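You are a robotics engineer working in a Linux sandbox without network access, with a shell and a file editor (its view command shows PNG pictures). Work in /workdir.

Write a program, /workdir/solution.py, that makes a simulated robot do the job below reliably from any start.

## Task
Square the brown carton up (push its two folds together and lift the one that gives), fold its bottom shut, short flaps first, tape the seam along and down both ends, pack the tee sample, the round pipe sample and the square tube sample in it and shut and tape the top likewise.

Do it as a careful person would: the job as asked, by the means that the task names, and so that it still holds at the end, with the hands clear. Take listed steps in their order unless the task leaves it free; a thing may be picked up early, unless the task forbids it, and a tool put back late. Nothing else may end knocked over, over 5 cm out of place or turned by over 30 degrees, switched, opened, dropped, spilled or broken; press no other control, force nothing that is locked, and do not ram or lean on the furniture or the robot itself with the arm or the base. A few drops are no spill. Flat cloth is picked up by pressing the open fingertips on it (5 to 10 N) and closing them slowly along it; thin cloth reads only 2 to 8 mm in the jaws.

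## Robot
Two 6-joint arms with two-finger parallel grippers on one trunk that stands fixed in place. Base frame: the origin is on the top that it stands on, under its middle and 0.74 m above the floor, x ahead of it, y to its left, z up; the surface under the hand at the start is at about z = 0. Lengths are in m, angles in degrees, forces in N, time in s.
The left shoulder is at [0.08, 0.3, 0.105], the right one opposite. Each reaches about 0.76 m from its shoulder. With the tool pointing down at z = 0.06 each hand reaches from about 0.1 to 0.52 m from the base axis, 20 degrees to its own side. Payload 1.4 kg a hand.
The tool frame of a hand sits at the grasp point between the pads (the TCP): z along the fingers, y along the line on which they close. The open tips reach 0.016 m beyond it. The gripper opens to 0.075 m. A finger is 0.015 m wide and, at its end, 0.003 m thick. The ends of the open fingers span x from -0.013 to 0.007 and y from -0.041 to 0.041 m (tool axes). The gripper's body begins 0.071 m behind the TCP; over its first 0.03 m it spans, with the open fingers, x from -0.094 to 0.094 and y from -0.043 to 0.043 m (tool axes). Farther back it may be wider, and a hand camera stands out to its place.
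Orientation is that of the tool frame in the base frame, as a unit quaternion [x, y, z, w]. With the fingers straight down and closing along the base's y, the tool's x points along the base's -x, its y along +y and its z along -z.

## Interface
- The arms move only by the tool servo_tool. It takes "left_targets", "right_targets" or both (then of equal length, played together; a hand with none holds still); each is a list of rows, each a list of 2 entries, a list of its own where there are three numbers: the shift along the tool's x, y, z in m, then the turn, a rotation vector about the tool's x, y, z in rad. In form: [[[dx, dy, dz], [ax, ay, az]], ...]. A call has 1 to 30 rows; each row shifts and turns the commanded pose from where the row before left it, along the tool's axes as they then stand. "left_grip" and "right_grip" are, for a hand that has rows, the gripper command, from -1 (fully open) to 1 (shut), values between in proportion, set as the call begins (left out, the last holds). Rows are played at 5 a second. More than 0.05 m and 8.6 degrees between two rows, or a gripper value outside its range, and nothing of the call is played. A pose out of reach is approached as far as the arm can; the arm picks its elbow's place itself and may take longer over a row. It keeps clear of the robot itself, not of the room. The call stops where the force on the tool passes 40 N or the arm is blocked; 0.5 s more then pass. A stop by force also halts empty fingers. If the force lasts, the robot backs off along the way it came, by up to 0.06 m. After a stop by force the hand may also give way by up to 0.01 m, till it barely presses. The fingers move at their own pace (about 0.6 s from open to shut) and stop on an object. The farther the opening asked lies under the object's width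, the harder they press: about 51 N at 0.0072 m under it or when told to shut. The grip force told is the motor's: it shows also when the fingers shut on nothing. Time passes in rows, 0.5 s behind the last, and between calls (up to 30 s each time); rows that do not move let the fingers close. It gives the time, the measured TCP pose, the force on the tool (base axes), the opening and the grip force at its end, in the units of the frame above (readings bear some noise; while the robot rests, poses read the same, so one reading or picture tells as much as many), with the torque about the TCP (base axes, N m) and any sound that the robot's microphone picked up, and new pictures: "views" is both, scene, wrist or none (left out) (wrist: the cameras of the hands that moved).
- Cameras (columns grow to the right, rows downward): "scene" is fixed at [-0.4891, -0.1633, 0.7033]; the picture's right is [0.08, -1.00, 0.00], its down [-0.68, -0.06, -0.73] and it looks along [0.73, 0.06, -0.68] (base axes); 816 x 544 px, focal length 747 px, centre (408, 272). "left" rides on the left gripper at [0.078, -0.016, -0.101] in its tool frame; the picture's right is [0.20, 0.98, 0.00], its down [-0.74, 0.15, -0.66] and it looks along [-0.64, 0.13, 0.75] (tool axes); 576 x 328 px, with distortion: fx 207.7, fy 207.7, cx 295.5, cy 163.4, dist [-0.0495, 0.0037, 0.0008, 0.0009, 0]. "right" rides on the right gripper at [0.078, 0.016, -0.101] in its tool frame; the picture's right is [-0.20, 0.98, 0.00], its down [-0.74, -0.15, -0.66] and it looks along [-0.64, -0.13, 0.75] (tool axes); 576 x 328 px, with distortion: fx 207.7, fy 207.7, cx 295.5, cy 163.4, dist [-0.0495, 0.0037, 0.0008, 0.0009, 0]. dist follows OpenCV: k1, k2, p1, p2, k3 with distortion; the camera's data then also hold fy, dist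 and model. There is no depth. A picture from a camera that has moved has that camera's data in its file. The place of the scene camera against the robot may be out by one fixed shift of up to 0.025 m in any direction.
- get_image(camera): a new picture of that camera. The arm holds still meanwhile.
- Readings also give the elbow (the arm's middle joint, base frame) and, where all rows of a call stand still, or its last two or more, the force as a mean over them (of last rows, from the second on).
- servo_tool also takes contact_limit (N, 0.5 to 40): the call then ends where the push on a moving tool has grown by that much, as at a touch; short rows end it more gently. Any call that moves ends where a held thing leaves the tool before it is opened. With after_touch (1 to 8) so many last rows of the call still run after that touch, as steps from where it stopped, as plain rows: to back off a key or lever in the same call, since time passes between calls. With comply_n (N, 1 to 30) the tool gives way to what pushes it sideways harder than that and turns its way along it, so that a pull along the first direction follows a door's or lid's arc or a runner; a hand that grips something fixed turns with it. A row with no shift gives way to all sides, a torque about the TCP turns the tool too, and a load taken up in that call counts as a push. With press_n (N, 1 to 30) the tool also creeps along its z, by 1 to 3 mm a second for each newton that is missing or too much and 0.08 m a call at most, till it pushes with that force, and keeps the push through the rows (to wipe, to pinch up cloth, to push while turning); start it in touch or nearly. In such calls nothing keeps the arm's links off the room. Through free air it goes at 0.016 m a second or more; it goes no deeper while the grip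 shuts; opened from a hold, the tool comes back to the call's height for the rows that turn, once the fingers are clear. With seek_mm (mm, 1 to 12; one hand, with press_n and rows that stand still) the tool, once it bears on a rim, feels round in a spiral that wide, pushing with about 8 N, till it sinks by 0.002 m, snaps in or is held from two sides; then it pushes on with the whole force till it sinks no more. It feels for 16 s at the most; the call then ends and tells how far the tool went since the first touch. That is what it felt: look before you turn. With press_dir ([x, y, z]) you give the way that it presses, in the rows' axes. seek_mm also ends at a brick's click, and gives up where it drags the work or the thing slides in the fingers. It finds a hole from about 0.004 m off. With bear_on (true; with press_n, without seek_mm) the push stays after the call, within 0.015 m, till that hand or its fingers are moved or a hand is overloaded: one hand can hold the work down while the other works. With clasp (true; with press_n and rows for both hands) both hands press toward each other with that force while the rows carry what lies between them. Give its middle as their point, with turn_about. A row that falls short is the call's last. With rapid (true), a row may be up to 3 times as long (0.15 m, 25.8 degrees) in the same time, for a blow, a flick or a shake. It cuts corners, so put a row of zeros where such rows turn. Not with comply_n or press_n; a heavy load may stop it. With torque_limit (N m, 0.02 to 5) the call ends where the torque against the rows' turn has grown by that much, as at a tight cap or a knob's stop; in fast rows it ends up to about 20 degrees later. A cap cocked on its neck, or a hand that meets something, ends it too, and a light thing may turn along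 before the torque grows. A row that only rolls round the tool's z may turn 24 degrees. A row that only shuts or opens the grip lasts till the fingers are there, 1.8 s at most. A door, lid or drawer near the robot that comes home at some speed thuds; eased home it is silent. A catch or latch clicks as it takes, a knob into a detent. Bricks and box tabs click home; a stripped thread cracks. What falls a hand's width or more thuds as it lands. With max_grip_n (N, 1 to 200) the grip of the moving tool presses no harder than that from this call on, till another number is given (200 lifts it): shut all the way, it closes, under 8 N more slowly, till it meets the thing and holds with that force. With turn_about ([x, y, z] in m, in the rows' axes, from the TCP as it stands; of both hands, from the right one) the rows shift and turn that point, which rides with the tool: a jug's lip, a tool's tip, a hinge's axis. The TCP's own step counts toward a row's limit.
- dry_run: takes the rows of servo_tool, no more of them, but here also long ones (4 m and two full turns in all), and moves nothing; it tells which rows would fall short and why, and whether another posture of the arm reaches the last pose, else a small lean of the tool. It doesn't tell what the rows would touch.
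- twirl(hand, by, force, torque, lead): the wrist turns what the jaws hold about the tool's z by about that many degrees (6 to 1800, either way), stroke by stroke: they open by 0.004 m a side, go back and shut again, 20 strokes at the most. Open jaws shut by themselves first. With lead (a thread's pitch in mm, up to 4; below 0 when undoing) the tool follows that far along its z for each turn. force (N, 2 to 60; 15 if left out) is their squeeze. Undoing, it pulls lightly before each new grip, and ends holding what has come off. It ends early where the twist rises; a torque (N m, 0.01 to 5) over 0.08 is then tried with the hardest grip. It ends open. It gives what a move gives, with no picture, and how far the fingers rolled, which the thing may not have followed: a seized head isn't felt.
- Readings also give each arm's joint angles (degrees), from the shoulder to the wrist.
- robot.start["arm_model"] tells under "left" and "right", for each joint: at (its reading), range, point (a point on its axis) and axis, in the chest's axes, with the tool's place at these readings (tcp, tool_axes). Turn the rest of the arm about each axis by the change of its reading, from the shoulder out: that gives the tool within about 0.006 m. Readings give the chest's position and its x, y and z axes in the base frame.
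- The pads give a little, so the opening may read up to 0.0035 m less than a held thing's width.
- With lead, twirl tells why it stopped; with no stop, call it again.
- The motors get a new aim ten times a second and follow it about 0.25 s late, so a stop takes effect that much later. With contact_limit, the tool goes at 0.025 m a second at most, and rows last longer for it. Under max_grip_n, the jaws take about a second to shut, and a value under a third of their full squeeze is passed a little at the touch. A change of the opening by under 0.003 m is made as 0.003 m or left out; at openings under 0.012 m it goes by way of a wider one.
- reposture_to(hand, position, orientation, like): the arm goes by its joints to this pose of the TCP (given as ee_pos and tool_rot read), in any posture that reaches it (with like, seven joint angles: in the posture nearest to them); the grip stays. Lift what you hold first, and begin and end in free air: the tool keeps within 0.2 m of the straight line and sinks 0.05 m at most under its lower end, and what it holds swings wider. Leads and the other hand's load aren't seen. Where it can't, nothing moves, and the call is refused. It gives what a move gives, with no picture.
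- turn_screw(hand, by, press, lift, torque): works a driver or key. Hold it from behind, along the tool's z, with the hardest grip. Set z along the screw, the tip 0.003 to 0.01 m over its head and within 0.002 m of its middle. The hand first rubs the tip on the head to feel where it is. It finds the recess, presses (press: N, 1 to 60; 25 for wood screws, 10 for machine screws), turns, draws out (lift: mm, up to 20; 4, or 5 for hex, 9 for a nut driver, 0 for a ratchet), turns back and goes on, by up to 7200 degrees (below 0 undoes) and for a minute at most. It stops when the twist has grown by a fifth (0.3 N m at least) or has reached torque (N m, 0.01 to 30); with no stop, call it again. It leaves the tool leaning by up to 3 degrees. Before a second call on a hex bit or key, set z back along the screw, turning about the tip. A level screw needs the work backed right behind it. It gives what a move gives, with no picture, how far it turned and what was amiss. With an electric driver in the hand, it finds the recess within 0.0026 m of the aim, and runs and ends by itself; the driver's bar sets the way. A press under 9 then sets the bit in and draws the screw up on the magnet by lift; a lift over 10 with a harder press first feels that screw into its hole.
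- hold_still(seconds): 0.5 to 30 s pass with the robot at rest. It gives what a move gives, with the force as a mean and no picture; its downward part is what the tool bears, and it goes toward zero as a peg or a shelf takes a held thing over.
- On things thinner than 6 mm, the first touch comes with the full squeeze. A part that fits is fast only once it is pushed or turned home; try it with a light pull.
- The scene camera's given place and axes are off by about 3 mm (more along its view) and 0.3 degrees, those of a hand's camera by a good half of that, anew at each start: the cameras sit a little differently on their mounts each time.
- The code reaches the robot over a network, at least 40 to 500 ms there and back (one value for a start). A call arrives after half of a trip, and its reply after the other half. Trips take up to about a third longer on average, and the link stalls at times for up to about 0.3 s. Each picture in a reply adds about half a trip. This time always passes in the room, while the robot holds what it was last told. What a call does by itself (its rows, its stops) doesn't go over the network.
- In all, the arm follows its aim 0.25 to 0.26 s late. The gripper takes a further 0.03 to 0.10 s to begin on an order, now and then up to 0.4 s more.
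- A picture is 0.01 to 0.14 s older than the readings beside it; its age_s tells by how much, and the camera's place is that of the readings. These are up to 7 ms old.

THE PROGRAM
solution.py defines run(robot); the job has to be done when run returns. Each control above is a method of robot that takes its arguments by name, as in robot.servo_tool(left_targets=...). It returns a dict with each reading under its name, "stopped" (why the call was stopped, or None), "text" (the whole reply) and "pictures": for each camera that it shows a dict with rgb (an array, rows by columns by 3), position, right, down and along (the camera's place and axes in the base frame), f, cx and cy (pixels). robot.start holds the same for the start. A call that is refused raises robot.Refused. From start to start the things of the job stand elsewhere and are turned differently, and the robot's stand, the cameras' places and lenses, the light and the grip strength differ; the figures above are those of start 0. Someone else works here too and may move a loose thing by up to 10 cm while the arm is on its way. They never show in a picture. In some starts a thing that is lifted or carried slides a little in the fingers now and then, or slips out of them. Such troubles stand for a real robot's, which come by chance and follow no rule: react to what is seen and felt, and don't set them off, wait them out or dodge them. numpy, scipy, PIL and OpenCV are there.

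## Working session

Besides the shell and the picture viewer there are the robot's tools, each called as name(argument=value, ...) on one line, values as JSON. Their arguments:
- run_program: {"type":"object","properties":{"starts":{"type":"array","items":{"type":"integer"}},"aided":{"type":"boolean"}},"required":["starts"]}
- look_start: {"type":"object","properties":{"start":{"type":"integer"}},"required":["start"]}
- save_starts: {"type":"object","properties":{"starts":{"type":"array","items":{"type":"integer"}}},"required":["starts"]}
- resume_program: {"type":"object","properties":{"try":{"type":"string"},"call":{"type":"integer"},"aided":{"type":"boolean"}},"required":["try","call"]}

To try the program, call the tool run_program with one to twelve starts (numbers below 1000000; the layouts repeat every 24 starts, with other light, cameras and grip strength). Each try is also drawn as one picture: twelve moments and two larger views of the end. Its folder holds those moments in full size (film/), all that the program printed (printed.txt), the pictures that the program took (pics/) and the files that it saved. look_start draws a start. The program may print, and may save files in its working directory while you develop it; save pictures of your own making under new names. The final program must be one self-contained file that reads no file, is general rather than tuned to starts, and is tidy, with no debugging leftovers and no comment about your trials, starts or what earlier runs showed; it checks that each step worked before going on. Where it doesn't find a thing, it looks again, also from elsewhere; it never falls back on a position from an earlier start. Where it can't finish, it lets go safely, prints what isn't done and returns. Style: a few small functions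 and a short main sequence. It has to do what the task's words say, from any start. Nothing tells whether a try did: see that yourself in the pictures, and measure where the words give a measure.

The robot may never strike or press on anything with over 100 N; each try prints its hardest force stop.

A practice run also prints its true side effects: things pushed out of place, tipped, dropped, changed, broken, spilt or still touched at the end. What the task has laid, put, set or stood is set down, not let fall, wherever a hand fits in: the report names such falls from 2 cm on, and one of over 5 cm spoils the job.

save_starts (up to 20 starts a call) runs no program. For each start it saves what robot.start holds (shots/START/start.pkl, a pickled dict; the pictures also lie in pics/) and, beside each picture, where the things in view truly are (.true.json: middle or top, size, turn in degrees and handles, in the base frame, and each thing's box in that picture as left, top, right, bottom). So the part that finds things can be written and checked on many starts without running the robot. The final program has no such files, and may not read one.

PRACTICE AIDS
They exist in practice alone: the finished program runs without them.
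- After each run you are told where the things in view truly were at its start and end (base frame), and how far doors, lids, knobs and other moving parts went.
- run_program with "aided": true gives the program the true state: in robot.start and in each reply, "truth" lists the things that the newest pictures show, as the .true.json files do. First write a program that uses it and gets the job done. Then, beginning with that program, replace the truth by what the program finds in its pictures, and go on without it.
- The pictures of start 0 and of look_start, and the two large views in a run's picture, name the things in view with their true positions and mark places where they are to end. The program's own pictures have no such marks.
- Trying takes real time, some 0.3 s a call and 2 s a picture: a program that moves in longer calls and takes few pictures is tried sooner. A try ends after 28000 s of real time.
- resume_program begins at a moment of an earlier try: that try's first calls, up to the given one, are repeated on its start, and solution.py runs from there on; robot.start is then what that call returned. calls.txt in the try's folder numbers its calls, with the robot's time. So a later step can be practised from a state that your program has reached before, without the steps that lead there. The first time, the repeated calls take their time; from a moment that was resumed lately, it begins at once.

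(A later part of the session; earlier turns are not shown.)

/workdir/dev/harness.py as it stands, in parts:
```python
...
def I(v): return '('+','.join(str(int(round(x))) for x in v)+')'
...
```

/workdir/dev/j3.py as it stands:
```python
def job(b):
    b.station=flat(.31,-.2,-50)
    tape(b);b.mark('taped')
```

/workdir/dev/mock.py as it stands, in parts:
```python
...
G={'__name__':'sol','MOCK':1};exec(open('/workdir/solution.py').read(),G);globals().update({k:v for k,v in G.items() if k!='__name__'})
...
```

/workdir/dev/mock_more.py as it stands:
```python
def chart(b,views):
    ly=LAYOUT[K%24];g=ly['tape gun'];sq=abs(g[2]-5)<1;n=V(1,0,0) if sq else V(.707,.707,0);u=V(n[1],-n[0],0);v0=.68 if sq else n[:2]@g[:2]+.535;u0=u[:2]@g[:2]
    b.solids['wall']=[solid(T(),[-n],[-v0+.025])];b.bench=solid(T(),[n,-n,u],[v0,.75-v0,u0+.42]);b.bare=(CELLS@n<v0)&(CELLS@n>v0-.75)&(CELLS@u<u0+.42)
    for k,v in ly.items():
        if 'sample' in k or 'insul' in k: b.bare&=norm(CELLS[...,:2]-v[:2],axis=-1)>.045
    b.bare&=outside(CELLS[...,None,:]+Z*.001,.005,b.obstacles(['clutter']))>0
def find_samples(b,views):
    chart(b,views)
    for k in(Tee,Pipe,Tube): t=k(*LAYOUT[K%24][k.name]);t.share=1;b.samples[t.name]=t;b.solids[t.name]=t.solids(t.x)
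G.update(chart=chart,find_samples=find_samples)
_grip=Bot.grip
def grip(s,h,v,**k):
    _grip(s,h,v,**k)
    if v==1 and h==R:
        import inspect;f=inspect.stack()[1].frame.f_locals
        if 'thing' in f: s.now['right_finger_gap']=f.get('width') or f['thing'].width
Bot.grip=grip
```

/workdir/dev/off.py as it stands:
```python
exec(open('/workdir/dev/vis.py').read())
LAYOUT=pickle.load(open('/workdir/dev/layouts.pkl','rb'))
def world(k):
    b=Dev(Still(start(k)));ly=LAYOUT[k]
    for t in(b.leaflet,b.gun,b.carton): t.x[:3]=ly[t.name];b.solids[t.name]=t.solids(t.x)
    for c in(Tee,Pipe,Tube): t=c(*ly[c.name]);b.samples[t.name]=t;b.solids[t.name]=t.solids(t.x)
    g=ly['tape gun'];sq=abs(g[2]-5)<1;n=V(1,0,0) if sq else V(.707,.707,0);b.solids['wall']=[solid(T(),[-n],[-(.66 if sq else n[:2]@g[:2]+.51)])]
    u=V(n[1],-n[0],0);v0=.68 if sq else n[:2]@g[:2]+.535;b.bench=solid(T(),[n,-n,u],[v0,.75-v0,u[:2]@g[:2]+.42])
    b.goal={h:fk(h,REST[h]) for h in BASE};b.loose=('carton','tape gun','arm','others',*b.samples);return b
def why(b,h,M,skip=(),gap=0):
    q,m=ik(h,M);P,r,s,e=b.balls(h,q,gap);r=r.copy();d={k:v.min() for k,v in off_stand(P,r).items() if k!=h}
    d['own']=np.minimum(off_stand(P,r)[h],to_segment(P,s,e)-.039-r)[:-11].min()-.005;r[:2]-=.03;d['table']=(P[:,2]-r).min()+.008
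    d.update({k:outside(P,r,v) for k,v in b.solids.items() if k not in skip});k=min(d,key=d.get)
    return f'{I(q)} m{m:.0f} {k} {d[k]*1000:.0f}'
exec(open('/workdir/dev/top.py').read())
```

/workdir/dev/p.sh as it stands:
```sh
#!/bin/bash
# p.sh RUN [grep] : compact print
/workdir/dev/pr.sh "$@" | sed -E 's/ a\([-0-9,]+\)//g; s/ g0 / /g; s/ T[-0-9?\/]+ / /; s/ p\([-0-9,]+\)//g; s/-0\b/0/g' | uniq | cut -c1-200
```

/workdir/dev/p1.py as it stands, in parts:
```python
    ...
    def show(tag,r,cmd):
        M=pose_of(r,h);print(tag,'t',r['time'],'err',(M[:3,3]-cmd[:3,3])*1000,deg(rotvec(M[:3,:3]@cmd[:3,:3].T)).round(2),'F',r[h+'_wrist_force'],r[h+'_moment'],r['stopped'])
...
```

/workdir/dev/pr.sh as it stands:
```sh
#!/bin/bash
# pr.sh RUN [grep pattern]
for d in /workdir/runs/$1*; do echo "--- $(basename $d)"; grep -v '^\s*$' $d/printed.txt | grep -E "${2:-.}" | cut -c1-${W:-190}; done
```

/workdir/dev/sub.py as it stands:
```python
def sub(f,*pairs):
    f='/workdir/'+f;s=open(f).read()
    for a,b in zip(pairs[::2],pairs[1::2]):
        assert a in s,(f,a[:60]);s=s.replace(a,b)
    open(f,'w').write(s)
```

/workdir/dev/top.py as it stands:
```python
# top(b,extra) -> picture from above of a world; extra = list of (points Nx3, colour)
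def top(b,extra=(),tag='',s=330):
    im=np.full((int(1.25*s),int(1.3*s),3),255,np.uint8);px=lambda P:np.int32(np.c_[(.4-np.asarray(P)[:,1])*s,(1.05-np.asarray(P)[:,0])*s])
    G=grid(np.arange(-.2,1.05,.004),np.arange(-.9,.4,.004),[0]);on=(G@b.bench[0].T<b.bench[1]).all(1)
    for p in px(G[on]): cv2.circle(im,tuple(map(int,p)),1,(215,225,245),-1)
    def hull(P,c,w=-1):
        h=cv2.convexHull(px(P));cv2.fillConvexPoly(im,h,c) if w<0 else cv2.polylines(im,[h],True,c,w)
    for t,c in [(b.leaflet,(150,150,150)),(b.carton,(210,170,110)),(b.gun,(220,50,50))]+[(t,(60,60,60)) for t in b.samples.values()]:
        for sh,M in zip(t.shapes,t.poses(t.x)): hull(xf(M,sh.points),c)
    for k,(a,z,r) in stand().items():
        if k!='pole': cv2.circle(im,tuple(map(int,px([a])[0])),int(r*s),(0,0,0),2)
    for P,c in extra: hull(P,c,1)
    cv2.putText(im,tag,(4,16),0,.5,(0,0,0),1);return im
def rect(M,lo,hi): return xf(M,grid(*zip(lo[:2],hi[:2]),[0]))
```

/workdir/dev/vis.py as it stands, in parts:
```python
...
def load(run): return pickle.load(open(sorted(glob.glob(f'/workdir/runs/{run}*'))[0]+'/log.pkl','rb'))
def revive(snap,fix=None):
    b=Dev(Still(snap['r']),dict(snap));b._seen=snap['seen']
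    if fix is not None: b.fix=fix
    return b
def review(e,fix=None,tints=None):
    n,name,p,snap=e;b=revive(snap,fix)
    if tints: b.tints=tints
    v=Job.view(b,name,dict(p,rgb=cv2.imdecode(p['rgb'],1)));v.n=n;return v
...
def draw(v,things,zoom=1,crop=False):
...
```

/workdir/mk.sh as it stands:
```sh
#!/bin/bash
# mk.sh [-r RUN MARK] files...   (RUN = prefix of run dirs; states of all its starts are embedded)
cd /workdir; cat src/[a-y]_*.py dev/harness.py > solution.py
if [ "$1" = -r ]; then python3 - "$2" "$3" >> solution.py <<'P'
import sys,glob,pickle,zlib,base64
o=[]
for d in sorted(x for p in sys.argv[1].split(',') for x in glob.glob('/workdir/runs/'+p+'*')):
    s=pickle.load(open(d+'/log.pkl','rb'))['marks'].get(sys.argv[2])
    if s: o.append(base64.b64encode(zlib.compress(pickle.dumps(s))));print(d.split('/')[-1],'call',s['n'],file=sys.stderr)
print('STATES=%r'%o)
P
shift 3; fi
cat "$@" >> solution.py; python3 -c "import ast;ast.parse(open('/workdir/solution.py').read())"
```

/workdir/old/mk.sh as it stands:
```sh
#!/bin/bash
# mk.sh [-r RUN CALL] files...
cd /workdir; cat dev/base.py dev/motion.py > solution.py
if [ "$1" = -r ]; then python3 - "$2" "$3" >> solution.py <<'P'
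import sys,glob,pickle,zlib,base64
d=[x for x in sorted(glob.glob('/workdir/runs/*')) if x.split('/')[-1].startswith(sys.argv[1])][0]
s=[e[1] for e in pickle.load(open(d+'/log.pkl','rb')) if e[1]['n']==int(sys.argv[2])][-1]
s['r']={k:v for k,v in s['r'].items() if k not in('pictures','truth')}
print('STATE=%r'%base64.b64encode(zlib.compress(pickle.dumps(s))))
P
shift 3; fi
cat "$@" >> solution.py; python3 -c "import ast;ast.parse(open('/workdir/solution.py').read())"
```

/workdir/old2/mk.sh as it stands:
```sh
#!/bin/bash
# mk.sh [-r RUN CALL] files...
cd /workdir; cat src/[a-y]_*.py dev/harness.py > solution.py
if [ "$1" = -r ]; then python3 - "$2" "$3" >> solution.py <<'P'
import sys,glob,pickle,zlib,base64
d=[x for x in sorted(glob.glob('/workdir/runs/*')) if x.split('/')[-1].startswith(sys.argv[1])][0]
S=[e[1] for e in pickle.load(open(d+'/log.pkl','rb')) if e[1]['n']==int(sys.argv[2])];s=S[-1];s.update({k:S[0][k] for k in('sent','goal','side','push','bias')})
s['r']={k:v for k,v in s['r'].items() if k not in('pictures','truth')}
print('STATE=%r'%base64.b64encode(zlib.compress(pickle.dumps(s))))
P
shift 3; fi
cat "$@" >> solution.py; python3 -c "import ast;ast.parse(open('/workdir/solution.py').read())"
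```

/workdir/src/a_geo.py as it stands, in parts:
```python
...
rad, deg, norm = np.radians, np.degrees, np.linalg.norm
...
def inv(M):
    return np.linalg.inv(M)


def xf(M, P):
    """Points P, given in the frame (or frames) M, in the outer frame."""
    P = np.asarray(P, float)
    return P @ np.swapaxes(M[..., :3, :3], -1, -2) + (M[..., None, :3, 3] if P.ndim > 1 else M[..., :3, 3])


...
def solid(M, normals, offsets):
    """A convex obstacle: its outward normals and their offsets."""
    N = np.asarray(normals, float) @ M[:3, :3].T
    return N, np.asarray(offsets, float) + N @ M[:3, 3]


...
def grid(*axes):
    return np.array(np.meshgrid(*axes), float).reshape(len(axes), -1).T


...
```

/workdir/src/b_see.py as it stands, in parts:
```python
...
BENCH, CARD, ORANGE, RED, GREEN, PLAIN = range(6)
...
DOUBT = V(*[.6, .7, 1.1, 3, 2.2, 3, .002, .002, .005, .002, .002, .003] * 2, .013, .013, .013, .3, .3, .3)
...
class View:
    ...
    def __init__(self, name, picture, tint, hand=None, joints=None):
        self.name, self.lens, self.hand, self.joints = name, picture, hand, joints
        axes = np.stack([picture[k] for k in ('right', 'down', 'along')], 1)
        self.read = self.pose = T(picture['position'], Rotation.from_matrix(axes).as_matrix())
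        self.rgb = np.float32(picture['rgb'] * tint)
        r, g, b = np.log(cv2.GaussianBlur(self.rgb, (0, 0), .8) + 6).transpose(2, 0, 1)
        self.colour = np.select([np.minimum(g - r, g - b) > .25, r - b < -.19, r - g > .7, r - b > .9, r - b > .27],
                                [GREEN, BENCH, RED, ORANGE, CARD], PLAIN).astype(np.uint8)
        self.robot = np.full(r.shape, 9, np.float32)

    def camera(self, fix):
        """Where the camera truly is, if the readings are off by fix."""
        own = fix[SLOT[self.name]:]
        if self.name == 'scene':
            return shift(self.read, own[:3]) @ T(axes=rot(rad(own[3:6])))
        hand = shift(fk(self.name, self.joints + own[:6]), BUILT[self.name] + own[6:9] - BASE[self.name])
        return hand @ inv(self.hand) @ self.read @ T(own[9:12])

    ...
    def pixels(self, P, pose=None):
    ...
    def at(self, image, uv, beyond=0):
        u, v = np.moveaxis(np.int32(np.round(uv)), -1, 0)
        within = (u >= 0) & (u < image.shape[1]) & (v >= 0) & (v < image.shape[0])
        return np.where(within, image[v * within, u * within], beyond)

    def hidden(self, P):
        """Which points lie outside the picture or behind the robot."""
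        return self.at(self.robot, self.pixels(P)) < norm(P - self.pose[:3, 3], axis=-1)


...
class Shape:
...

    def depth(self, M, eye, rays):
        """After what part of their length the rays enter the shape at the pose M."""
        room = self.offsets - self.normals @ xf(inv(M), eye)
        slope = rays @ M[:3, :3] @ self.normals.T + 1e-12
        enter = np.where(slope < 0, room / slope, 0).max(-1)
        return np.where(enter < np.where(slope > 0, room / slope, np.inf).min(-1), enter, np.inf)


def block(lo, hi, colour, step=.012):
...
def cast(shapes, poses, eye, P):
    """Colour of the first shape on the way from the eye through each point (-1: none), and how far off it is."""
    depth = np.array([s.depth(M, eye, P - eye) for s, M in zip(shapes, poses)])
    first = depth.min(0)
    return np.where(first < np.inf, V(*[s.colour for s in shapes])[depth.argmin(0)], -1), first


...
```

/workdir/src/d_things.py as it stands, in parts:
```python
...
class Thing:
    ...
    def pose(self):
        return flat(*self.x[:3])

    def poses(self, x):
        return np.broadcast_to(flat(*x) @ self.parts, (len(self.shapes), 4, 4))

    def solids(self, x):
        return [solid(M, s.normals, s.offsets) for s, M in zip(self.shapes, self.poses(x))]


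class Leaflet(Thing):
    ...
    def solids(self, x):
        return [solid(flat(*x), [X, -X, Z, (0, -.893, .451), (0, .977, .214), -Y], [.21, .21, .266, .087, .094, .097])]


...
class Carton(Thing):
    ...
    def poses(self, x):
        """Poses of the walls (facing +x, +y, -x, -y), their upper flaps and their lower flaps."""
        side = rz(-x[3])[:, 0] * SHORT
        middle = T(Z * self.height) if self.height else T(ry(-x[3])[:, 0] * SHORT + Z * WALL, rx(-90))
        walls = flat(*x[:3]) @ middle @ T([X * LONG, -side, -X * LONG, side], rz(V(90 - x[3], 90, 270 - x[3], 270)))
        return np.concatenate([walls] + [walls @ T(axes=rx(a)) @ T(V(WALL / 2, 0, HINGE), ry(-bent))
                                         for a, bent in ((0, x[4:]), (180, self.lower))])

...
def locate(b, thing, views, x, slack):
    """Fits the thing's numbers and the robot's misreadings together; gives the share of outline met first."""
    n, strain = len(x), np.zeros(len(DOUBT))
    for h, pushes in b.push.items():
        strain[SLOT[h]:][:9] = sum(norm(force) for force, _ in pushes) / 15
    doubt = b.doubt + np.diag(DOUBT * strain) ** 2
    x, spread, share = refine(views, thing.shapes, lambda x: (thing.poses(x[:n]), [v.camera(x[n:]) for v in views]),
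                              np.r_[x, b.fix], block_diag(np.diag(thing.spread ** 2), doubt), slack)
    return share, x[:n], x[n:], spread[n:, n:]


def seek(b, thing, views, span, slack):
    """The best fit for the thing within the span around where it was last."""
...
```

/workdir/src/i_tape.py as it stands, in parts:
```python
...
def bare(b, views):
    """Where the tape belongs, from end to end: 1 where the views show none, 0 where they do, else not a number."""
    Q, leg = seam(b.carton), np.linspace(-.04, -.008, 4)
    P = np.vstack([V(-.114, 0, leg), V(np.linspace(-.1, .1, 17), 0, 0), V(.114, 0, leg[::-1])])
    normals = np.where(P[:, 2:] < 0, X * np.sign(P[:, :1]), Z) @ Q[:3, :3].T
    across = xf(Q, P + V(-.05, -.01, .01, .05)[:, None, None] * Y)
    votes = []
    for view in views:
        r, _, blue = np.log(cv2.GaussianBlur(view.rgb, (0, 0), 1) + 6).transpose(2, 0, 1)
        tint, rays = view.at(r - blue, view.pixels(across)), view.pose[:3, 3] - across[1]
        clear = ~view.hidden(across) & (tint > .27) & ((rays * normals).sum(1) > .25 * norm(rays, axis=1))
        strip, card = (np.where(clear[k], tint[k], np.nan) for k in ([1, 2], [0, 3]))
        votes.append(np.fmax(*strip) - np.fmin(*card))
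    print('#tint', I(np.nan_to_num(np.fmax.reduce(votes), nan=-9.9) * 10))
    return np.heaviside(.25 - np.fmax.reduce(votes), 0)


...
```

```bash
cd /workdir && cat >> dev/mock_more.py <<'E'
G['check_hold']=lambda b:None
_n=[0]
def bare(b,views):
    _n[0]+=1;return np.zeros(25)*(1 if _n[0]%5 in(3,4,0) else np.nan)
G['bare']=bare
E
./mk.sh -r 075_start12 shut dev/j3.py; python3 dev/mock.py 12 v | uniq | cut -c1-200 | grep -v ' ro ('
```

```text
START 12 12s
  #473 hold |l p(259,-171,195) e(0,0,0) a(0,0,0) F(-5,10,-9) g42 
  == held @473 t752 
  #495 side |l p(316,-138,195) e(0,0,0) a(0,0,0) F(-5,10,-9) g0 
  == aside @495 t776 
     dry 
  ! guard #497 right -0.052
  ! guard #499 right -0.055
  ! guard #501 right -0.048
  ! guard #503 right -0.025
  ! room #531 right -0.005
  ! room #533 right -0.014
  ! room #535 right -0.01
  ! guard #538 right -0.013
  ! guard #539 right -0.023
  ! guard #541 right -0.031
  == put @556 t834 
  == taped @559 t845 
  == end @559 t845 075_start12 call 459
```

resume_program(try="075_start12", call=459, aided=true)

```text
start 12: the program ran to its end; ended at 863 s after 67 calls; force stops 0; side effects: none; picture: runs/076_start12/film.png
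truly, at the start (base frame, m): tee sample middle [0.763, -0.298, 0.018], turned 95.0 degrees; brown carton inside top [0.145, -0.155, 0.079], turned -72.0 degrees; round pipe sample middle [0.749, -0.124, 0.019], turned 77.0 degrees; square tube sample middle [0.68, -0.454, 0.015], turned -110.0 degrees; brown carton back top flap middle [0.318, -0.257, 0.011], turned to 0.0 degrees (shut 90.0, open 0.0); brown carton back wall middle [0.233, -0.284, 0.011], turned to 178.0 degrees (shut 90.0, open 0.0); red tape gun middle [0.471, -0.48, 0.029], turned 50.0 degrees; leaflet middle [0.466, 0.017, 0.133], turned -43.0 degrees; brown carton front top flap middle [0.273, -0.114, 0.002], turned to 0.0 degrees (shut 90.0, open 0.0); brown carton back bottom flap middle [0.149, -0.311, 0.011], turned to 0.0 degrees (shut 90.0, open 0.0); brown carton left top flap middle [0.258, -0.082, 0.008], turned to 0.0 degrees (shut 90.0, open 0.0); brown carton left wall middle [0.177, -0.108, 0.008], turned to 2.0 degrees (shut 90.0, open 0.0); brown carton front bottom flap middle [0.103, -0.168, 0.002], turned to 0.0 degrees (shut 90.0, open 0.0); brown carton left bottom flap middle [0.096, -0.133, 0.008], turned to 0.0 degrees (shut 90.0, open 0.0)
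truly, at the end (base frame, m): brown carton middle [0.239, -0.261, 0.127], turned -45.0 degrees; tee sample middle [0.763, -0.298, 0.018], turned 95.0 degrees; round pipe sample middle [0.749, -0.124, 0.019], turned 77.0 degrees; square tube sample middle [0.68, -0.454, 0.015], turned -110.0 degrees; brown carton back bottom flap middle [0.331, -0.178, 0.2], turned to 53.3 degrees (shut 90.0, open 0.0); brown carton left bottom flap middle [0.242, -0.157, 0.17], turned to 95.4 degrees (shut 90.0, open 0.0); brown carton front bottom flap middle [0.261, -0.239, 0.2], turned to 53.2 degrees (shut 90.0, open 0.0); brown carton back wall middle [0.352, -0.156, 0.127], turned to 92.6 degrees (shut 90.0, open 0.0); brown carton right bottom flap middle [0.349, -0.259, 0.17], turned to 95.0 degrees (shut 90.0, open 0.0); brown carton left wall middle [0.216, -0.129, 0.127], turned to 87.4 degrees (shut 90.0, open 0.0); brown carton right wall middle [0.375, -0.287, 0.127], turned to 87.4 degrees (shut 90.0, open 0.0); red tape gun middle [0.557, -0.414, 0.029], turned 41.0 degrees; brown carton right top flap middle [0.375, -0.287, 0.042], turned to -0.0 degrees (shut 90.0, open 0.0); brown carton back top flap middle [0.352, -0.156, 0.038], turned to 0.6 degrees (shut 90.0, open 0.0); brown carton left top flap middle [0.217, -0.13, 0.042], turned to 0.8 degrees (shut 90.0, open 0.0); brown carton front top flap middle [0.24, -0.26, 0.038], turned to 2.0 degrees (shut 90.0, open 0.0)
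truly, parts that move: brown carton back top flap turns from 90 (shut) to 0 (open) degrees: 0 at the start, -0.3 to 4.8 on the way, 0.6 at the end; brown carton back wall turns from 90 (shut) to 0 (open) degrees: 178 at the start, 89.5 to 178 on the way, 92.6 at the end; brown carton front top flap turns from 90 (shut) to 0 (open) degrees: 0 at the start, 0 to 2.6 on the way, 2 at the end; brown carton back bottom flap turns from 90 (shut) to 0 (open) degrees: 0 at the start, -0.2 to 90.6 on the way, 53.3 at the end; brown carton left top flap turns from 90 (shut) to 0 (open) degrees: 0 at the start, 0 to 1 on the way, 0.8 at the end; brown carton left wall turns from 90 (shut) to 0 (open) degrees: 2 at the start, 2 to 90.5 on the way, 87.4 at the end; brown carton front bottom flap turns from 90 (shut) to 0 (open) degrees: 0 at the start, 0 to 90.4 on the way, 53.2 at the end; brown carton left bottom flap turns from 90 (shut) to 0 (open) degrees: 0 at the start, 0 to 157.5 on the way, 95.4 at the end
```

```bash
cd /workdir && dev/p.sh 076
```

```text
--- 076_start12
#463 NOT FOUND tape gun 3v
#466 NOT FOUND tape gun 3v
#469 NOT FOUND tape gun 5v
#472 NOT FOUND tape gun 7v
#475 find tape gun 9v 0.60 (559,-415,42)  err (2,-1)(1)
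#480 NOT FOUND tape gun 3v
#483 NOT FOUND tape gun 3v
#486 NOT FOUND tape gun 5v
#489 NOT FOUND tape gun 7v
#492 find tape gun 9v 0.58 (559,-415,42)  err (2,-1)(1)
#497 NOT FOUND tape gun 3v
#500 NOT FOUND tape gun 3v
#503 NOT FOUND tape gun 5v
#506 NOT FOUND tape gun 7v
#509 find tape gun 9v 0.56 (559,-415,42)  err (2,-1)(1)
#514 NOT FOUND tape gun 3v
#517 NOT FOUND tape gun 3v
#520 NOT FOUND tape gun 5v
#523 NOT FOUND tape gun 7v
#526 find tape gun 9v 0.57 (559,-415,42)  err (2,-1)(1)
TROUBLE the tape gun does not stay put ['job:1901', 'tape:1766', 'pick:1163']
== end @526 t863 W87.4 B95/95/53/53 C(296,-208,127)(-45,0,-90)
```

```bash
cd /workdir && cat > dev/show.py <<'E'
# show.py RUN THING call,call,.. : fit the thing in those views and draw it
exec(open('/workdir/dev/off.py').read())
lg=load(sys.argv[1]);ns=eval(sys.argv[3]+',');es=[e for e in lg['views'] if e[0] in ns];b=revive(es[-1][3]);vs=[review(e,b.fix) for e in es]
t=getattr(b,sys.argv[2],None) or [s for k,s in b.samples.items() if sys.argv[2] in k][0]
if len(sys.argv)>4: exec(sys.argv[4])
share,x,fix,_=seek(b,t,vs,(.13,.13,30),.02);print(share,x,t.x);t.x=x
for v in vs: v.pose=v.camera(fix)
ims=[cv2.resize(draw(v,[t],1),(576,328)) if v.name!='scene' else draw(v,[t],2,(576,328)) for v in vs]
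while len(ims)%3: ims.append(ims[0]*0)
cv2.imwrite('/workdir/viz/a.png',np.vstack([np.hstack(ims[i:i+3]) for i in range(0,len(ims),3)]))
E
python3 dev/show.py 076 gun 461,462,463,468,471,474
```

```text
0.5423728813559322 [ 0.5592 -0.415  41.7724] [ 0.5589 -0.4188 43.3751]
```

View /workdir/viz/a.png

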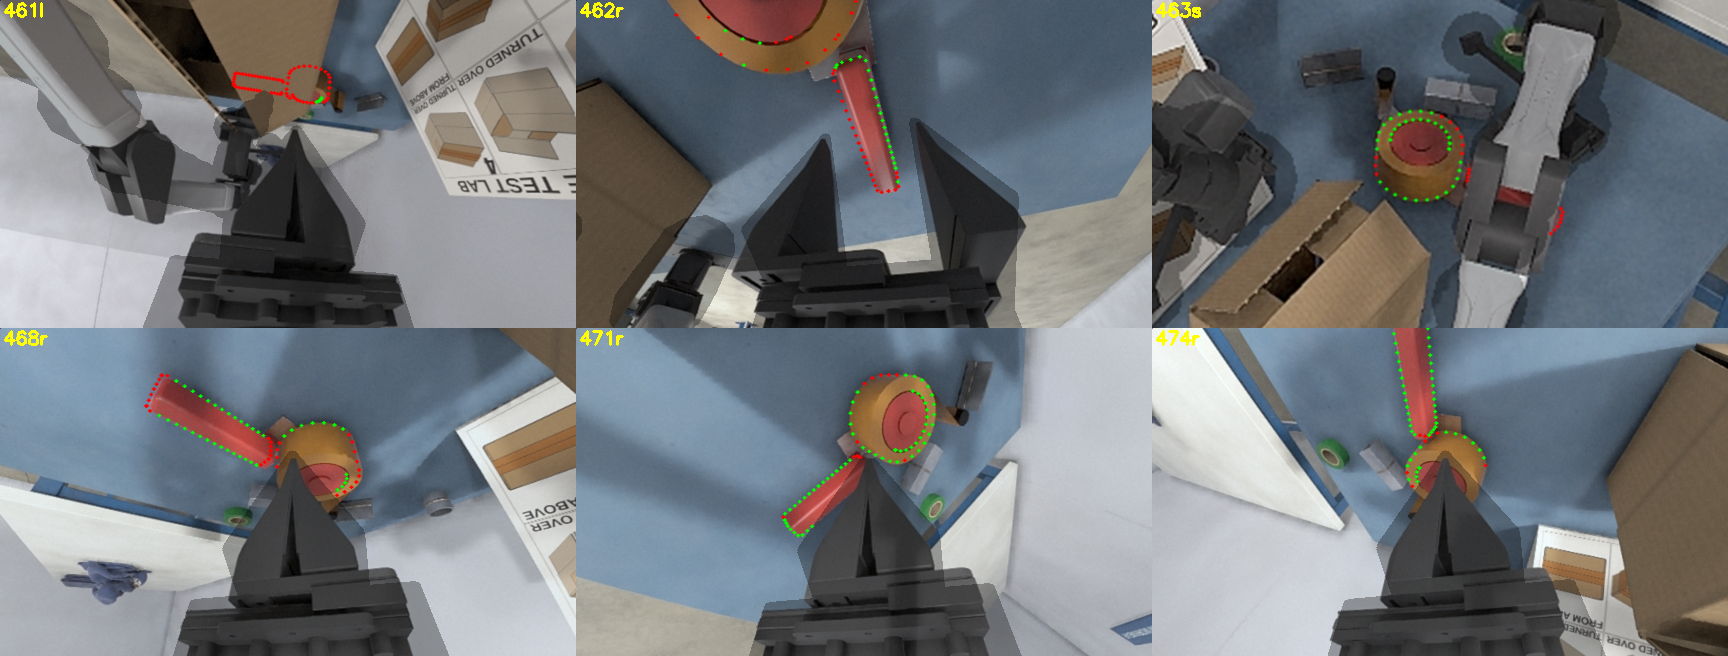

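```bash
cd /workdir && cat > dev/t.py <<'E'
exec(open('/workdir/dev/off.py').read())
def stats(run,ns):
  lg=load(run)
  for e in lg['views']:
    if e[0] not in ns: continue
    b=revive(e[3]);v=review(e);H,Wd=v.colour.shape
    r,g,bl=np.log(cv2.GaussianBlur(v.rgb,(0,0),.8)+6).transpose(2,0,1)
    uv=grid(np.arange(0,Wd,3),np.arange(0,H,3));L_=v.lens
    K=np.array([[L_['f'],0,L_['cx']-.5],[0,L_.get('fy',L_['f']),L_['cy']-.5],[0,0,1]]);xy=cv2.undistortPoints(uv[:,None],K,np.array(L_.get('dist',np.zeros(5)),float))[:,0]
    P=xf(v.pose,np.c_[xy,np.ones(len(xy))]*.3);sh=b.gun.shapes+b.carton.shapes;ps=np.concatenate([b.gun.poses(b.gun.x),b.carton.poses(b.carton.x)])
    col,d=cast(sh,ps,v.pose[:3,3],P);ok=v.at(v.robot,uv)>5;o=f'{run} {e[0]}{v.name[0]}'
    for k,n in((CARD,'card'),(ORANGE,'or'),(RED,'red')):
        m=ok&(col==k)
        if m.sum()>30: o+=f' |{n} rg{I(np.percentile(v.at(r-g,uv[m]),(15,50,90))*100)} gb{I(np.percentile(v.at(g-bl,uv[m]),(15,50,90))*100)}'
    print(o)
stats('076',(461,462,463,468,471,474,479))
for run in('067_start0','067_start17','068_start2','066_start22','066_start19'):
    ns=[e[0] for e in load(run)['views']];stats(run,ns[-9:][::2])
E
python3 dev/t.py
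```

```text
076 461l |card rg(15,21,26) gb(18,30,33) |or rg(30,37,42) gb(29,46,54)
076 462r |card rg(17,18,20) gb(25,27,28) |or rg(36,39,41) gb(53,64,75) |red rg(46,85,97) gb(0,4,12)
076 463s |card rg(19,21,23) gb(27,29,32) |or rg(35,41,48) gb(41,57,84) |red rg(52,87,97) gb(-1,5,31)
076 468r |card rg(17,18,19) gb(23,25,26) |or rg(34,41,43) gb(32,65,81) |red rg(56,92,108) gb(-5,3,9)
076 471r |or rg(36,38,42) gb(40,59,75) |red rg(79,93,107) gb(3,5,11)
076 474r |card rg(17,18,19) gb(25,26,28) |or rg(35,40,44) gb(41,64,78) |red rg(48,90,98) gb(-7,3,7)
076 479r |card rg(17,18,20) gb(25,26,28) |or rg(35,39,47) gb(54,64,75) |red rg(57,85,96) gb(0,4,8)
067_start0 209l |card rg(19,20,21) gb(26,28,30)
067_start0 211s |card rg(19,21,23) gb(26,29,32) |or rg(2,27,45) gb(0,25,70) |red rg(14,98,104) gb(-4,2,10)
067_start0 234r |card rg(17,19,20) gb(24,27,31) |or rg(35,39,43) gb(48,62,74) |red rg(85,96,101) gb(0,6,18)
067_start0 238l |card rg(16,19,22) gb(23,27,33)
067_start0 240s |card rg(18,21,23) gb(26,30,32) |or rg(33,43,48) gb(30,68,90) |red rg(84,99,104) gb(-4,3,9)
067_start17 234s |card rg(-21,-19,20) gb(-18,-16,29) |or rg(34,39,44) gb(35,55,67) |red rg(68,93,100) gb(-4,6,13)
067_start17 237s |card rg(-21,-19,20) gb(-18,-16,28) |or rg(34,39,43) gb(37,56,69) |red rg(68,93,100) gb(-4,5,12)
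067_start17 240s |card rg(-21,-19,19) gb(-18,-16,26) |or rg(34,39,44) gb(35,55,68) |red rg(67,93,101) gb(-4,5,12)
067_start17 243s |card rg(-21,-19,19) gb(-18,-16,27) |or rg(34,39,44) gb(36,55,68) |red rg(68,93,102) gb(-5,5,12)
067_start17 246s |card rg(-21,-19,20) gb(-18,-16,28) |or rg(34,39,45) gb(36,56,68) |red rg(70,93,101) gb(-5,5,14)
068_start2 53l |card rg(16,18,19) gb(27,28,30) |or rg(32,39,40) gb(33,71,78) |red rg(59,75,100) gb(0,3,16)
068_start2 55s |card rg(20,21,23) gb(29,31,32) |red rg(18,107,113) gb(-15,6,11)
068_start2 58r |or rg(34,38,41) gb(46,59,67)
068_start2 61l |card rg(16,18,19) gb(27,28,30) |or rg(33,39,40) gb(41,71,78) |red rg(66,79,102) gb(1,4,20)
068_start2 63s |card rg(20,21,22) gb(28,30,32) |or rg(40,42,45) gb(57,68,81) |red rg(87,104,109) gb(3,7,14)
066_start22 23r
066_start22 27r
066_start22 31r
066_start22 35r
066_start22 39r
066_start19 5l |card rg(-9,0,19) gb(-7,3,29) |or rg(-20,-14,20) gb(-17,-12,29) |red rg(12,19,20) gb(17,28,29)
066_start19 8s |card rg(2,21,22) gb(2,29,31)
066_start19 12r |card rg(21,21,22) gb(29,30,31) |or rg(-19,4,41) gb(-16,1,73) |red rg(-21,-20,-18) gb(-17,-16,-15)
066_start19 16r |card rg(21,21,22) gb(29,30,31) |or rg(-19,10,42) gb(-16,6,73) |red rg(-21,-20,-18) gb(-17,-16,-15)
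066_start19 20r |card rg(20,21,22) gb(29,30,31) |or rg(37,40,42) gb(49,62,71) |red rg(89,99,103) gb(4,6,13)
```

```bash
cd /workdir && python3 - <<'E'
import sys;sys.path.insert(0,'dev')
from sub import sub
sub('src/b_see.py',
"""        self.colour = np.select([np.minimum(g - r, g - b) > .25, r - b < -.19, r - g > .7, r - b > .9, r - b > .27],
                                [GREEN, BENCH, RED, ORANGE, CARD], PLAIN).astype(np.uint8)
        self.robot = np.full(r.shape, 9, np.float32)
""","""        tests = (np.minimum(g - r, g - b) > .25, r - b < -.19, r - g > np.maximum(.35, 2.2 * (g - b)), r - b > .74,
                 r - b > .27)
        self.colour = np.select(tests, [GREEN, BENCH, RED, ORANGE, CARD], PLAIN).astype(np.uint8)
        self.robot, self.screens = np.full(r.shape, 9, np.float32), []
""",
'''        """Which points lie outside the picture or behind the robot."""
        return self.at(self.robot, self.pixels(P)) < norm(P - self.pose[:3, 3], axis=-1)
''','''        """Which points lie outside the picture, behind the robot or behind one of the solids that screen them."""
        eye = self.pose[:3, 3]
        behind = [entry(*screen, eye, P - eye) < 1 for screen in self.screens]
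        return np.any(behind + [self.at(self.robot, self.pixels(P)) < norm(P - eye, axis=-1)], 0)


def entry(normals, offsets, eye, rays):
    """After what part of their length the rays enter a solid."""
    room, slope = offsets - normals @ eye, rays @ normals.T + 1e-12
    enter = np.where(slope < 0, room / slope, 0).max(-1)
    return np.where(enter < np.where(slope > 0, room / slope, np.inf).min(-1), enter, np.inf)
''',
'''
    def depth(self, M, eye, rays):
        """After what part of their length the rays enter the shape at the pose M."""
        room = self.offsets - self.normals @ xf(inv(M), eye)
        slope = rays @ M[:3, :3] @ self.normals.T + 1e-12
        enter = np.where(slope < 0, room / slope, 0).max(-1)
        return np.where(enter < np.where(slope > 0, room / slope, np.inf).min(-1), enter, np.inf)
''','',
"np.array([s.depth(M, eye, P - eye) for s, M in zip(shapes, poses)])","np.array([entry(*solid(M, s.normals, s.offsets), eye, P - eye) for s, M in zip(shapes, poses)])")
sub('src/d_things.py',
"""    doubt = b.doubt + np.diag(DOUBT * strain) ** 2
""","""    doubt = b.doubt + np.diag(DOUBT * strain) ** 2
    for view in views:
        view.screens = [] if isinstance(thing, (Carton, Leaflet)) else b.solids.get('carton', [])
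""")
sub('src/i_tape.py',"    votes = []\n    for view in views:\n","    votes = []\n    for view in views:\n        view.screens = []\n")
E
grep -n "\.depth(" src/*.py dev/vis.py dev/top.py; cat dev/top.py; python3 dev/show.py 076 gun 461,462,463;  python3 dev/show.py 076 gun 461,462,463,468,471,474
```

```text
# top(b,extra) -> picture from above of a world; extra = list of (points Nx3, colour)
def top(b,extra=(),tag='',s=330):
    im=np.full((int(1.25*s),int(1.3*s),3),255,np.uint8);px=lambda P:np.int32(np.c_[(.4-np.asarray(P)[:,1])*s,(1.05-np.asarray(P)[:,0])*s])
    G=grid(np.arange(-.2,1.05,.004),np.arange(-.9,.4,.004),[0]);on=(G@b.bench[0].T<b.bench[1]).all(1)
    for p in px(G[on]): cv2.circle(im,tuple(map(int,p)),1,(215,225,245),-1)
    def hull(P,c,w=-1):
        h=cv2.convexHull(px(P));cv2.fillConvexPoly(im,h,c) if w<0 else cv2.polylines(im,[h],True,c,w)
    for t,c in [(b.leaflet,(150,150,150)),(b.carton,(210,170,110)),(b.gun,(220,50,50))]+[(t,(60,60,60)) for t in b.samples.values()]:
        for sh,M in zip(t.shapes,t.poses(t.x)): hull(xf(M,sh.points),c)
    for k,(a,z,r) in stand().items():
        if k!='pole': cv2.circle(im,tuple(map(int,px([a])[0])),int(r*s),(0,0,0),2)
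    for P,c in extra: hull(P,c,1)
    cv2.putText(im,tag,(4,16),0,.5,(0,0,0),1);return im
def rect(M,lo,hi): return xf(M,grid(*zip(lo[:2],hi[:2]),[0]))
0.7687074829931972 [ 0.5578 -0.4177 41.572 ] [ 0.5589 -0.4188 43.3751]
0.7630057803468208 [ 0.5594 -0.4161 41.8638] [ 0.5589 -0.4188 43.3751]
```

View /workdir/viz/a.png

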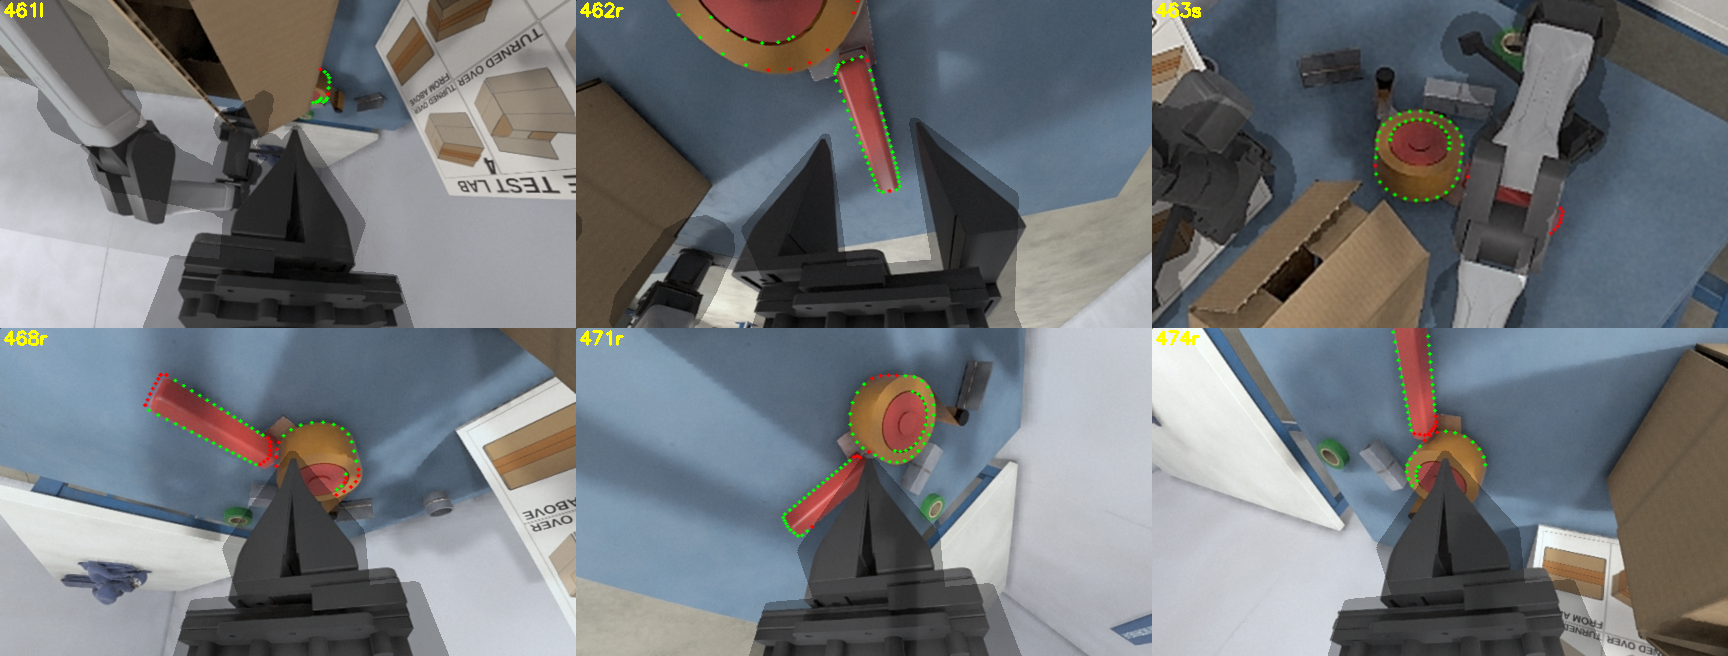

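```bash
cd /workdir && ./mk.sh -r 075_start12 shut dev/j3.py
```

```text
075_start12 call 459
```

resume_program(try="075_start12", call=459, aided=true)

```text
start 12: the program ran to its end; ended at 882 s after 119 calls; force stops 0; side effects: none; picture: runs/077_start12/film.png
truly, at the start (base frame, m): tee sample middle [0.763, -0.298, 0.018], turned 95.0 degrees; brown carton inside top [0.145, -0.155, 0.079], turned -72.0 degrees; round pipe sample middle [0.749, -0.124, 0.019], turned 77.0 degrees; square tube sample middle [0.68, -0.454, 0.015], turned -110.0 degrees; brown carton back top flap middle [0.318, -0.257, 0.011], turned to 0.0 degrees (shut 90.0, open 0.0); brown carton back wall middle [0.233, -0.284, 0.011], turned to 178.0 degrees (shut 90.0, open 0.0); red tape gun middle [0.471, -0.48, 0.029], turned 50.0 degrees; leaflet middle [0.466, 0.017, 0.133], turned -43.0 degrees; brown carton front top flap middle [0.273, -0.114, 0.002], turned to 0.0 degrees (shut 90.0, open 0.0); brown carton back bottom flap middle [0.149, -0.311, 0.011], turned to 0.0 degrees (shut 90.0, open 0.0); brown carton left top flap middle [0.258, -0.082, 0.008], turned to 0.0 degrees (shut 90.0, open 0.0); brown carton left wall middle [0.177, -0.108, 0.008], turned to 2.0 degrees (shut 90.0, open 0.0); brown carton front bottom flap middle [0.103, -0.168, 0.002], turned to 0.0 degrees (shut 90.0, open 0.0); brown carton left bottom flap middle [0.096, -0.133, 0.008], turned to 0.0 degrees (shut 90.0, open 0.0)
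truly, at the end (base frame, m): brown carton middle [0.208, -0.101, 0.127], turned -62.0 degrees; tee sample middle [0.763, -0.298, 0.018], turned 95.0 degrees; round pipe sample middle [0.749, -0.124, 0.019], turned 77.0 degrees; square tube sample middle [0.68, -0.454, 0.015], turned -110.0 degrees; brown carton right bottom flap middle [0.313, -0.133, 0.17], turned to 94.6 degrees (shut 90.0, open 0.0); brown carton left wall middle [0.225, 0.03, 0.126], turned to 87.4 degrees (shut 90.0, open 0.0); brown carton right wall middle [0.33, -0.167, 0.126], turned to 87.4 degrees (shut 90.0, open 0.0); brown carton left bottom flap middle [0.242, -0.004, 0.17], turned to 95.2 degrees (shut 90.0, open 0.0); brown carton front bottom flap middle [0.234, -0.088, 0.201], turned to 50.9 degrees (shut 90.0, open 0.0); brown carton back bottom flap middle [0.32, -0.05, 0.2], turned to 53.3 degrees (shut 90.0, open 0.0); brown carton left top flap middle [0.226, 0.03, 0.041], turned to 1.2 degrees (shut 90.0, open 0.0); brown carton right top flap middle [0.329, -0.168, 0.041], turned to -0.1 degrees (shut 90.0, open 0.0); brown carton back wall middle [0.347, -0.035, 0.126], turned to 92.6 degrees (shut 90.0, open 0.0); brown carton front top flap middle [0.209, -0.101, 0.038], turned to 1.6 degrees (shut 90.0, open 0.0); brown carton back top flap middle [0.343, -0.038, 0.038], turned to 6.9 degrees (shut 90.0, open 0.0); leaflet middle [0.482, 0.028, 0.133], turned -47.0 degrees
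truly, parts that move: brown carton back top flap turns from 90 (shut) to 0 (open) degrees: 0 at the start, 0 to 6.9 on the way, 6.9 at the end; brown carton back wall turns from 90 (shut) to 0 (open) degrees: 178 at the start, 91.3 to 178 on the way, 92.6 at the end; brown carton front top flap turns from 90 (shut) to 0 (open) degrees: 0 at the start, -11.7 to 2 on the way, 1.6 at the end; brown carton back bottom flap turns from 90 (shut) to 0 (open) degrees: 0 at the start, 0 to 90.4 on the way, 53.3 at the end; brown carton left top flap turns from 90 (shut) to 0 (open) degrees: 0 at the start, 0 to 1.2 on the way, 1.2 at the end; brown carton left wall turns from 90 (shut) to 0 (open) degrees: 2 at the start, 2 to 88.7 on the way, 87.4 at the end; brown carton front bottom flap turns from 90 (shut) to 0 (open) degrees: 0 at the start, 0 to 90.5 on the way, 50.9 at the end; brown carton left bottom flap turns from 90 (shut) to 0 (open) degrees: 0 at the start, 0 to 95.4 on the way, 95.2 at the end
```

```bash
cd /workdir && dev/p.sh 077
```

```text
--- 077_start12
#463 find tape gun 3v 0.77 (558,-418,41)  err (1,-4)(0)
#479 find carton 3v 0.80 (298,-208,-45,92,96,53,94,51)  err (2,1)(0,0)
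#hold 0.62 (5,1,-4,2,-1,4)
#485 (0,0,0,0,0) ro (-139,0,-62) F (-8,0,1) Y-1 lean2 d(1,1,-1) C(1,2)0
#491 hold |l e(-7,11,-6) F(-2,5,16) g42 W87.4 B95/95/90/90 C(295,-208,126)(-45,0,-90)
#494 find carton 3v 0.86 (297,-208,-45,92,90,90,90,90)  err (2,1)(-1,0)
== held @495 t772 W87.4 B95/95/90/90 C(296,-208,126)(-45,0,-90)
#496 (-135,-60,94,0,0) ro (-137,0,-61) F (-7,0,-1) Y0 lean0 d(1,0,-1) C(1,2)1
#497 (-137,-60,94,7,0) ro (-141,0,-56) F (-12,-1,1) Y1 lean0 d(6,2,-8) C(1,2)1
#498 (-141,-60,94,7,0) ro (-143,2,-58) F (-9,0,-1) Y1 lean0 d(8,1,-4) C(1,2)1
#499 (-143,-22,92,7,0) ro (-125,3,-31) F (-4,3,-10) Y-1 lean1 d(0,-1,5) C(1,2)1 rip
#500 (-143,-16,90,6,0) ro (-125,1,-22) F (-6,2,-9) Y-1 lean1 d(-1,0,2) C(1,2)1 rip
#501 (-100,-10,80,0,9) ro (-126,13,-34) F (-10,1,0) Y21 lean-5 d(0,1,0) C(1,2)1
   dry every row is in reach
#503 (-70,-34,72,0,11) ro (-125,26,-44) F (-12,2,3) Y33 lean-7 d(-3,-1,2) C(1,2)1 snap
#514 side |l e(-3,-4,-2) F(1,-1,20) W87.5 B95/95/54/65 C(285,-84,126)(-57,0,-90)
== aside @514 t793 W87.5 B95/95/54/65 C(285,-84,126)(-57,0,-90)
#516 (-25,-44,66,0,10) ro (-34,52,-89) F (-11,1,2) Y87 lean-4 d(-1,-1,-3) C(97,-78)-11
#518 (25,-89,62,0,10) ro (-44,55,-83) F (-13,1,8) Y98 lean-2 d(-2,2,1) C(101,-81)-13
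#520 (60,-83,60,0,10) ro (-32,64,-68) F (-16,1,-1) Y97 lean1 d(-3,4,-2) C(108,-89)-18
#522 (90,-68,58,0,10) ro (75,22,-89) F (-5,3,-8) Y102 lean4 d(3,7,-3) C(107,-93)-18
#524 (98,-89,56,0,8) ro (94,14,-102) F (-2,1,0) Y102 lean5 d(4,7,-2) C(107,-93)-18
#526 (94,-114,40,0,0) ro (87,5,-106) F (-1,-1,1) Y97 lean9 d(4,6,-3) C(107,-93)-18
#528 (87,-116,38,-5,0) ro (45,23,-85) F (0,1,1) Y103 lean7 d(5,6,-2) C(108,-91)-18
#530 (45,-116,38,-5,0) ro (-2,35,-84) F (6,5,-2) Y104 lean3 d(4,8,-1) C(108,-90)-18
#532 (-2,-137,38,-5,0) ro (-47,35,-104) F (6,7,2) Y110 lean-1 d(6,13,1) C(107,-94)-18
#534 (-47,-162,38,-5,0) ro (-81,26,-129) F (7,7,2) Y112 lean-1 d(6,13,2) C(101,-107)-16
#536 (-81,-162,46,-5,0) ro (-119,32,-145) F (4,7,-10) Y122 lean-5 d(7,14,-2) C(99,-110)-14
#538 (-81,-162,54,-5,0) ro (-105,25,-165) F (8,7,-13) Y116 lean-4 d(9,14,-1) C(99,-112)-13
#540 (-81,-162,60,-5,0) ro (-121,11,-143) F (1,0,-9) Y104 lean-5 d(8,14,-2) C(99,-105)-12
#542 (-81,-162,66,-5,0) ro (-140,6,-125) F (4,-2,-10) Y94 lean-6 d(7,14,-3) C(100,-100)-12
#544 (-81,-162,72,-5,0) ro (-146,3,-128) F (4,-2,-10) Y88 lean-5 d(7,14,-2) C(100,-100)-12
#546 (-51,-162,72,0,0) ro (-55,-1,-152) F (-5,0,1) Y94 lean-5 d(4,14,0) C(100,-100)-12
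#549 (-51,45,60,0,0) ro (-57,-1,51) F (-4,1,-11) Y96 lean-3 d(6,16,0) C(100,-99)-12
== put @565 t864 W87.4 B95/95/51/53 C(278,-69,126)(-62,0,-90)
#568 find carton 3v 0.68 (282,-68,-63,92,94,54,94,52) g1 err (5,0)(-1,-1)
#tint (-99,-99,-99,-99,1,1,1,1,2,2,3,2,3,3,5,4,3,1,1,0,0,-99,-99,-99,-99)
#tint (-99,-99,-99,-99,1,1,1,1,2,2,3,2,3,3,5,4,3,1,1,0,0,1,0,0,0)
#tint (6,6,6,6,1,1,1,1,2,2,3,2,3,3,5,4,3,1,1,0,0,1,0,0,0)
TROUBLE the tape does not cover the seam ['job:1907']
== end @578 t881 W87.4 B95/95/51/53 C(277,-69,126)(-62,0,-90)
```

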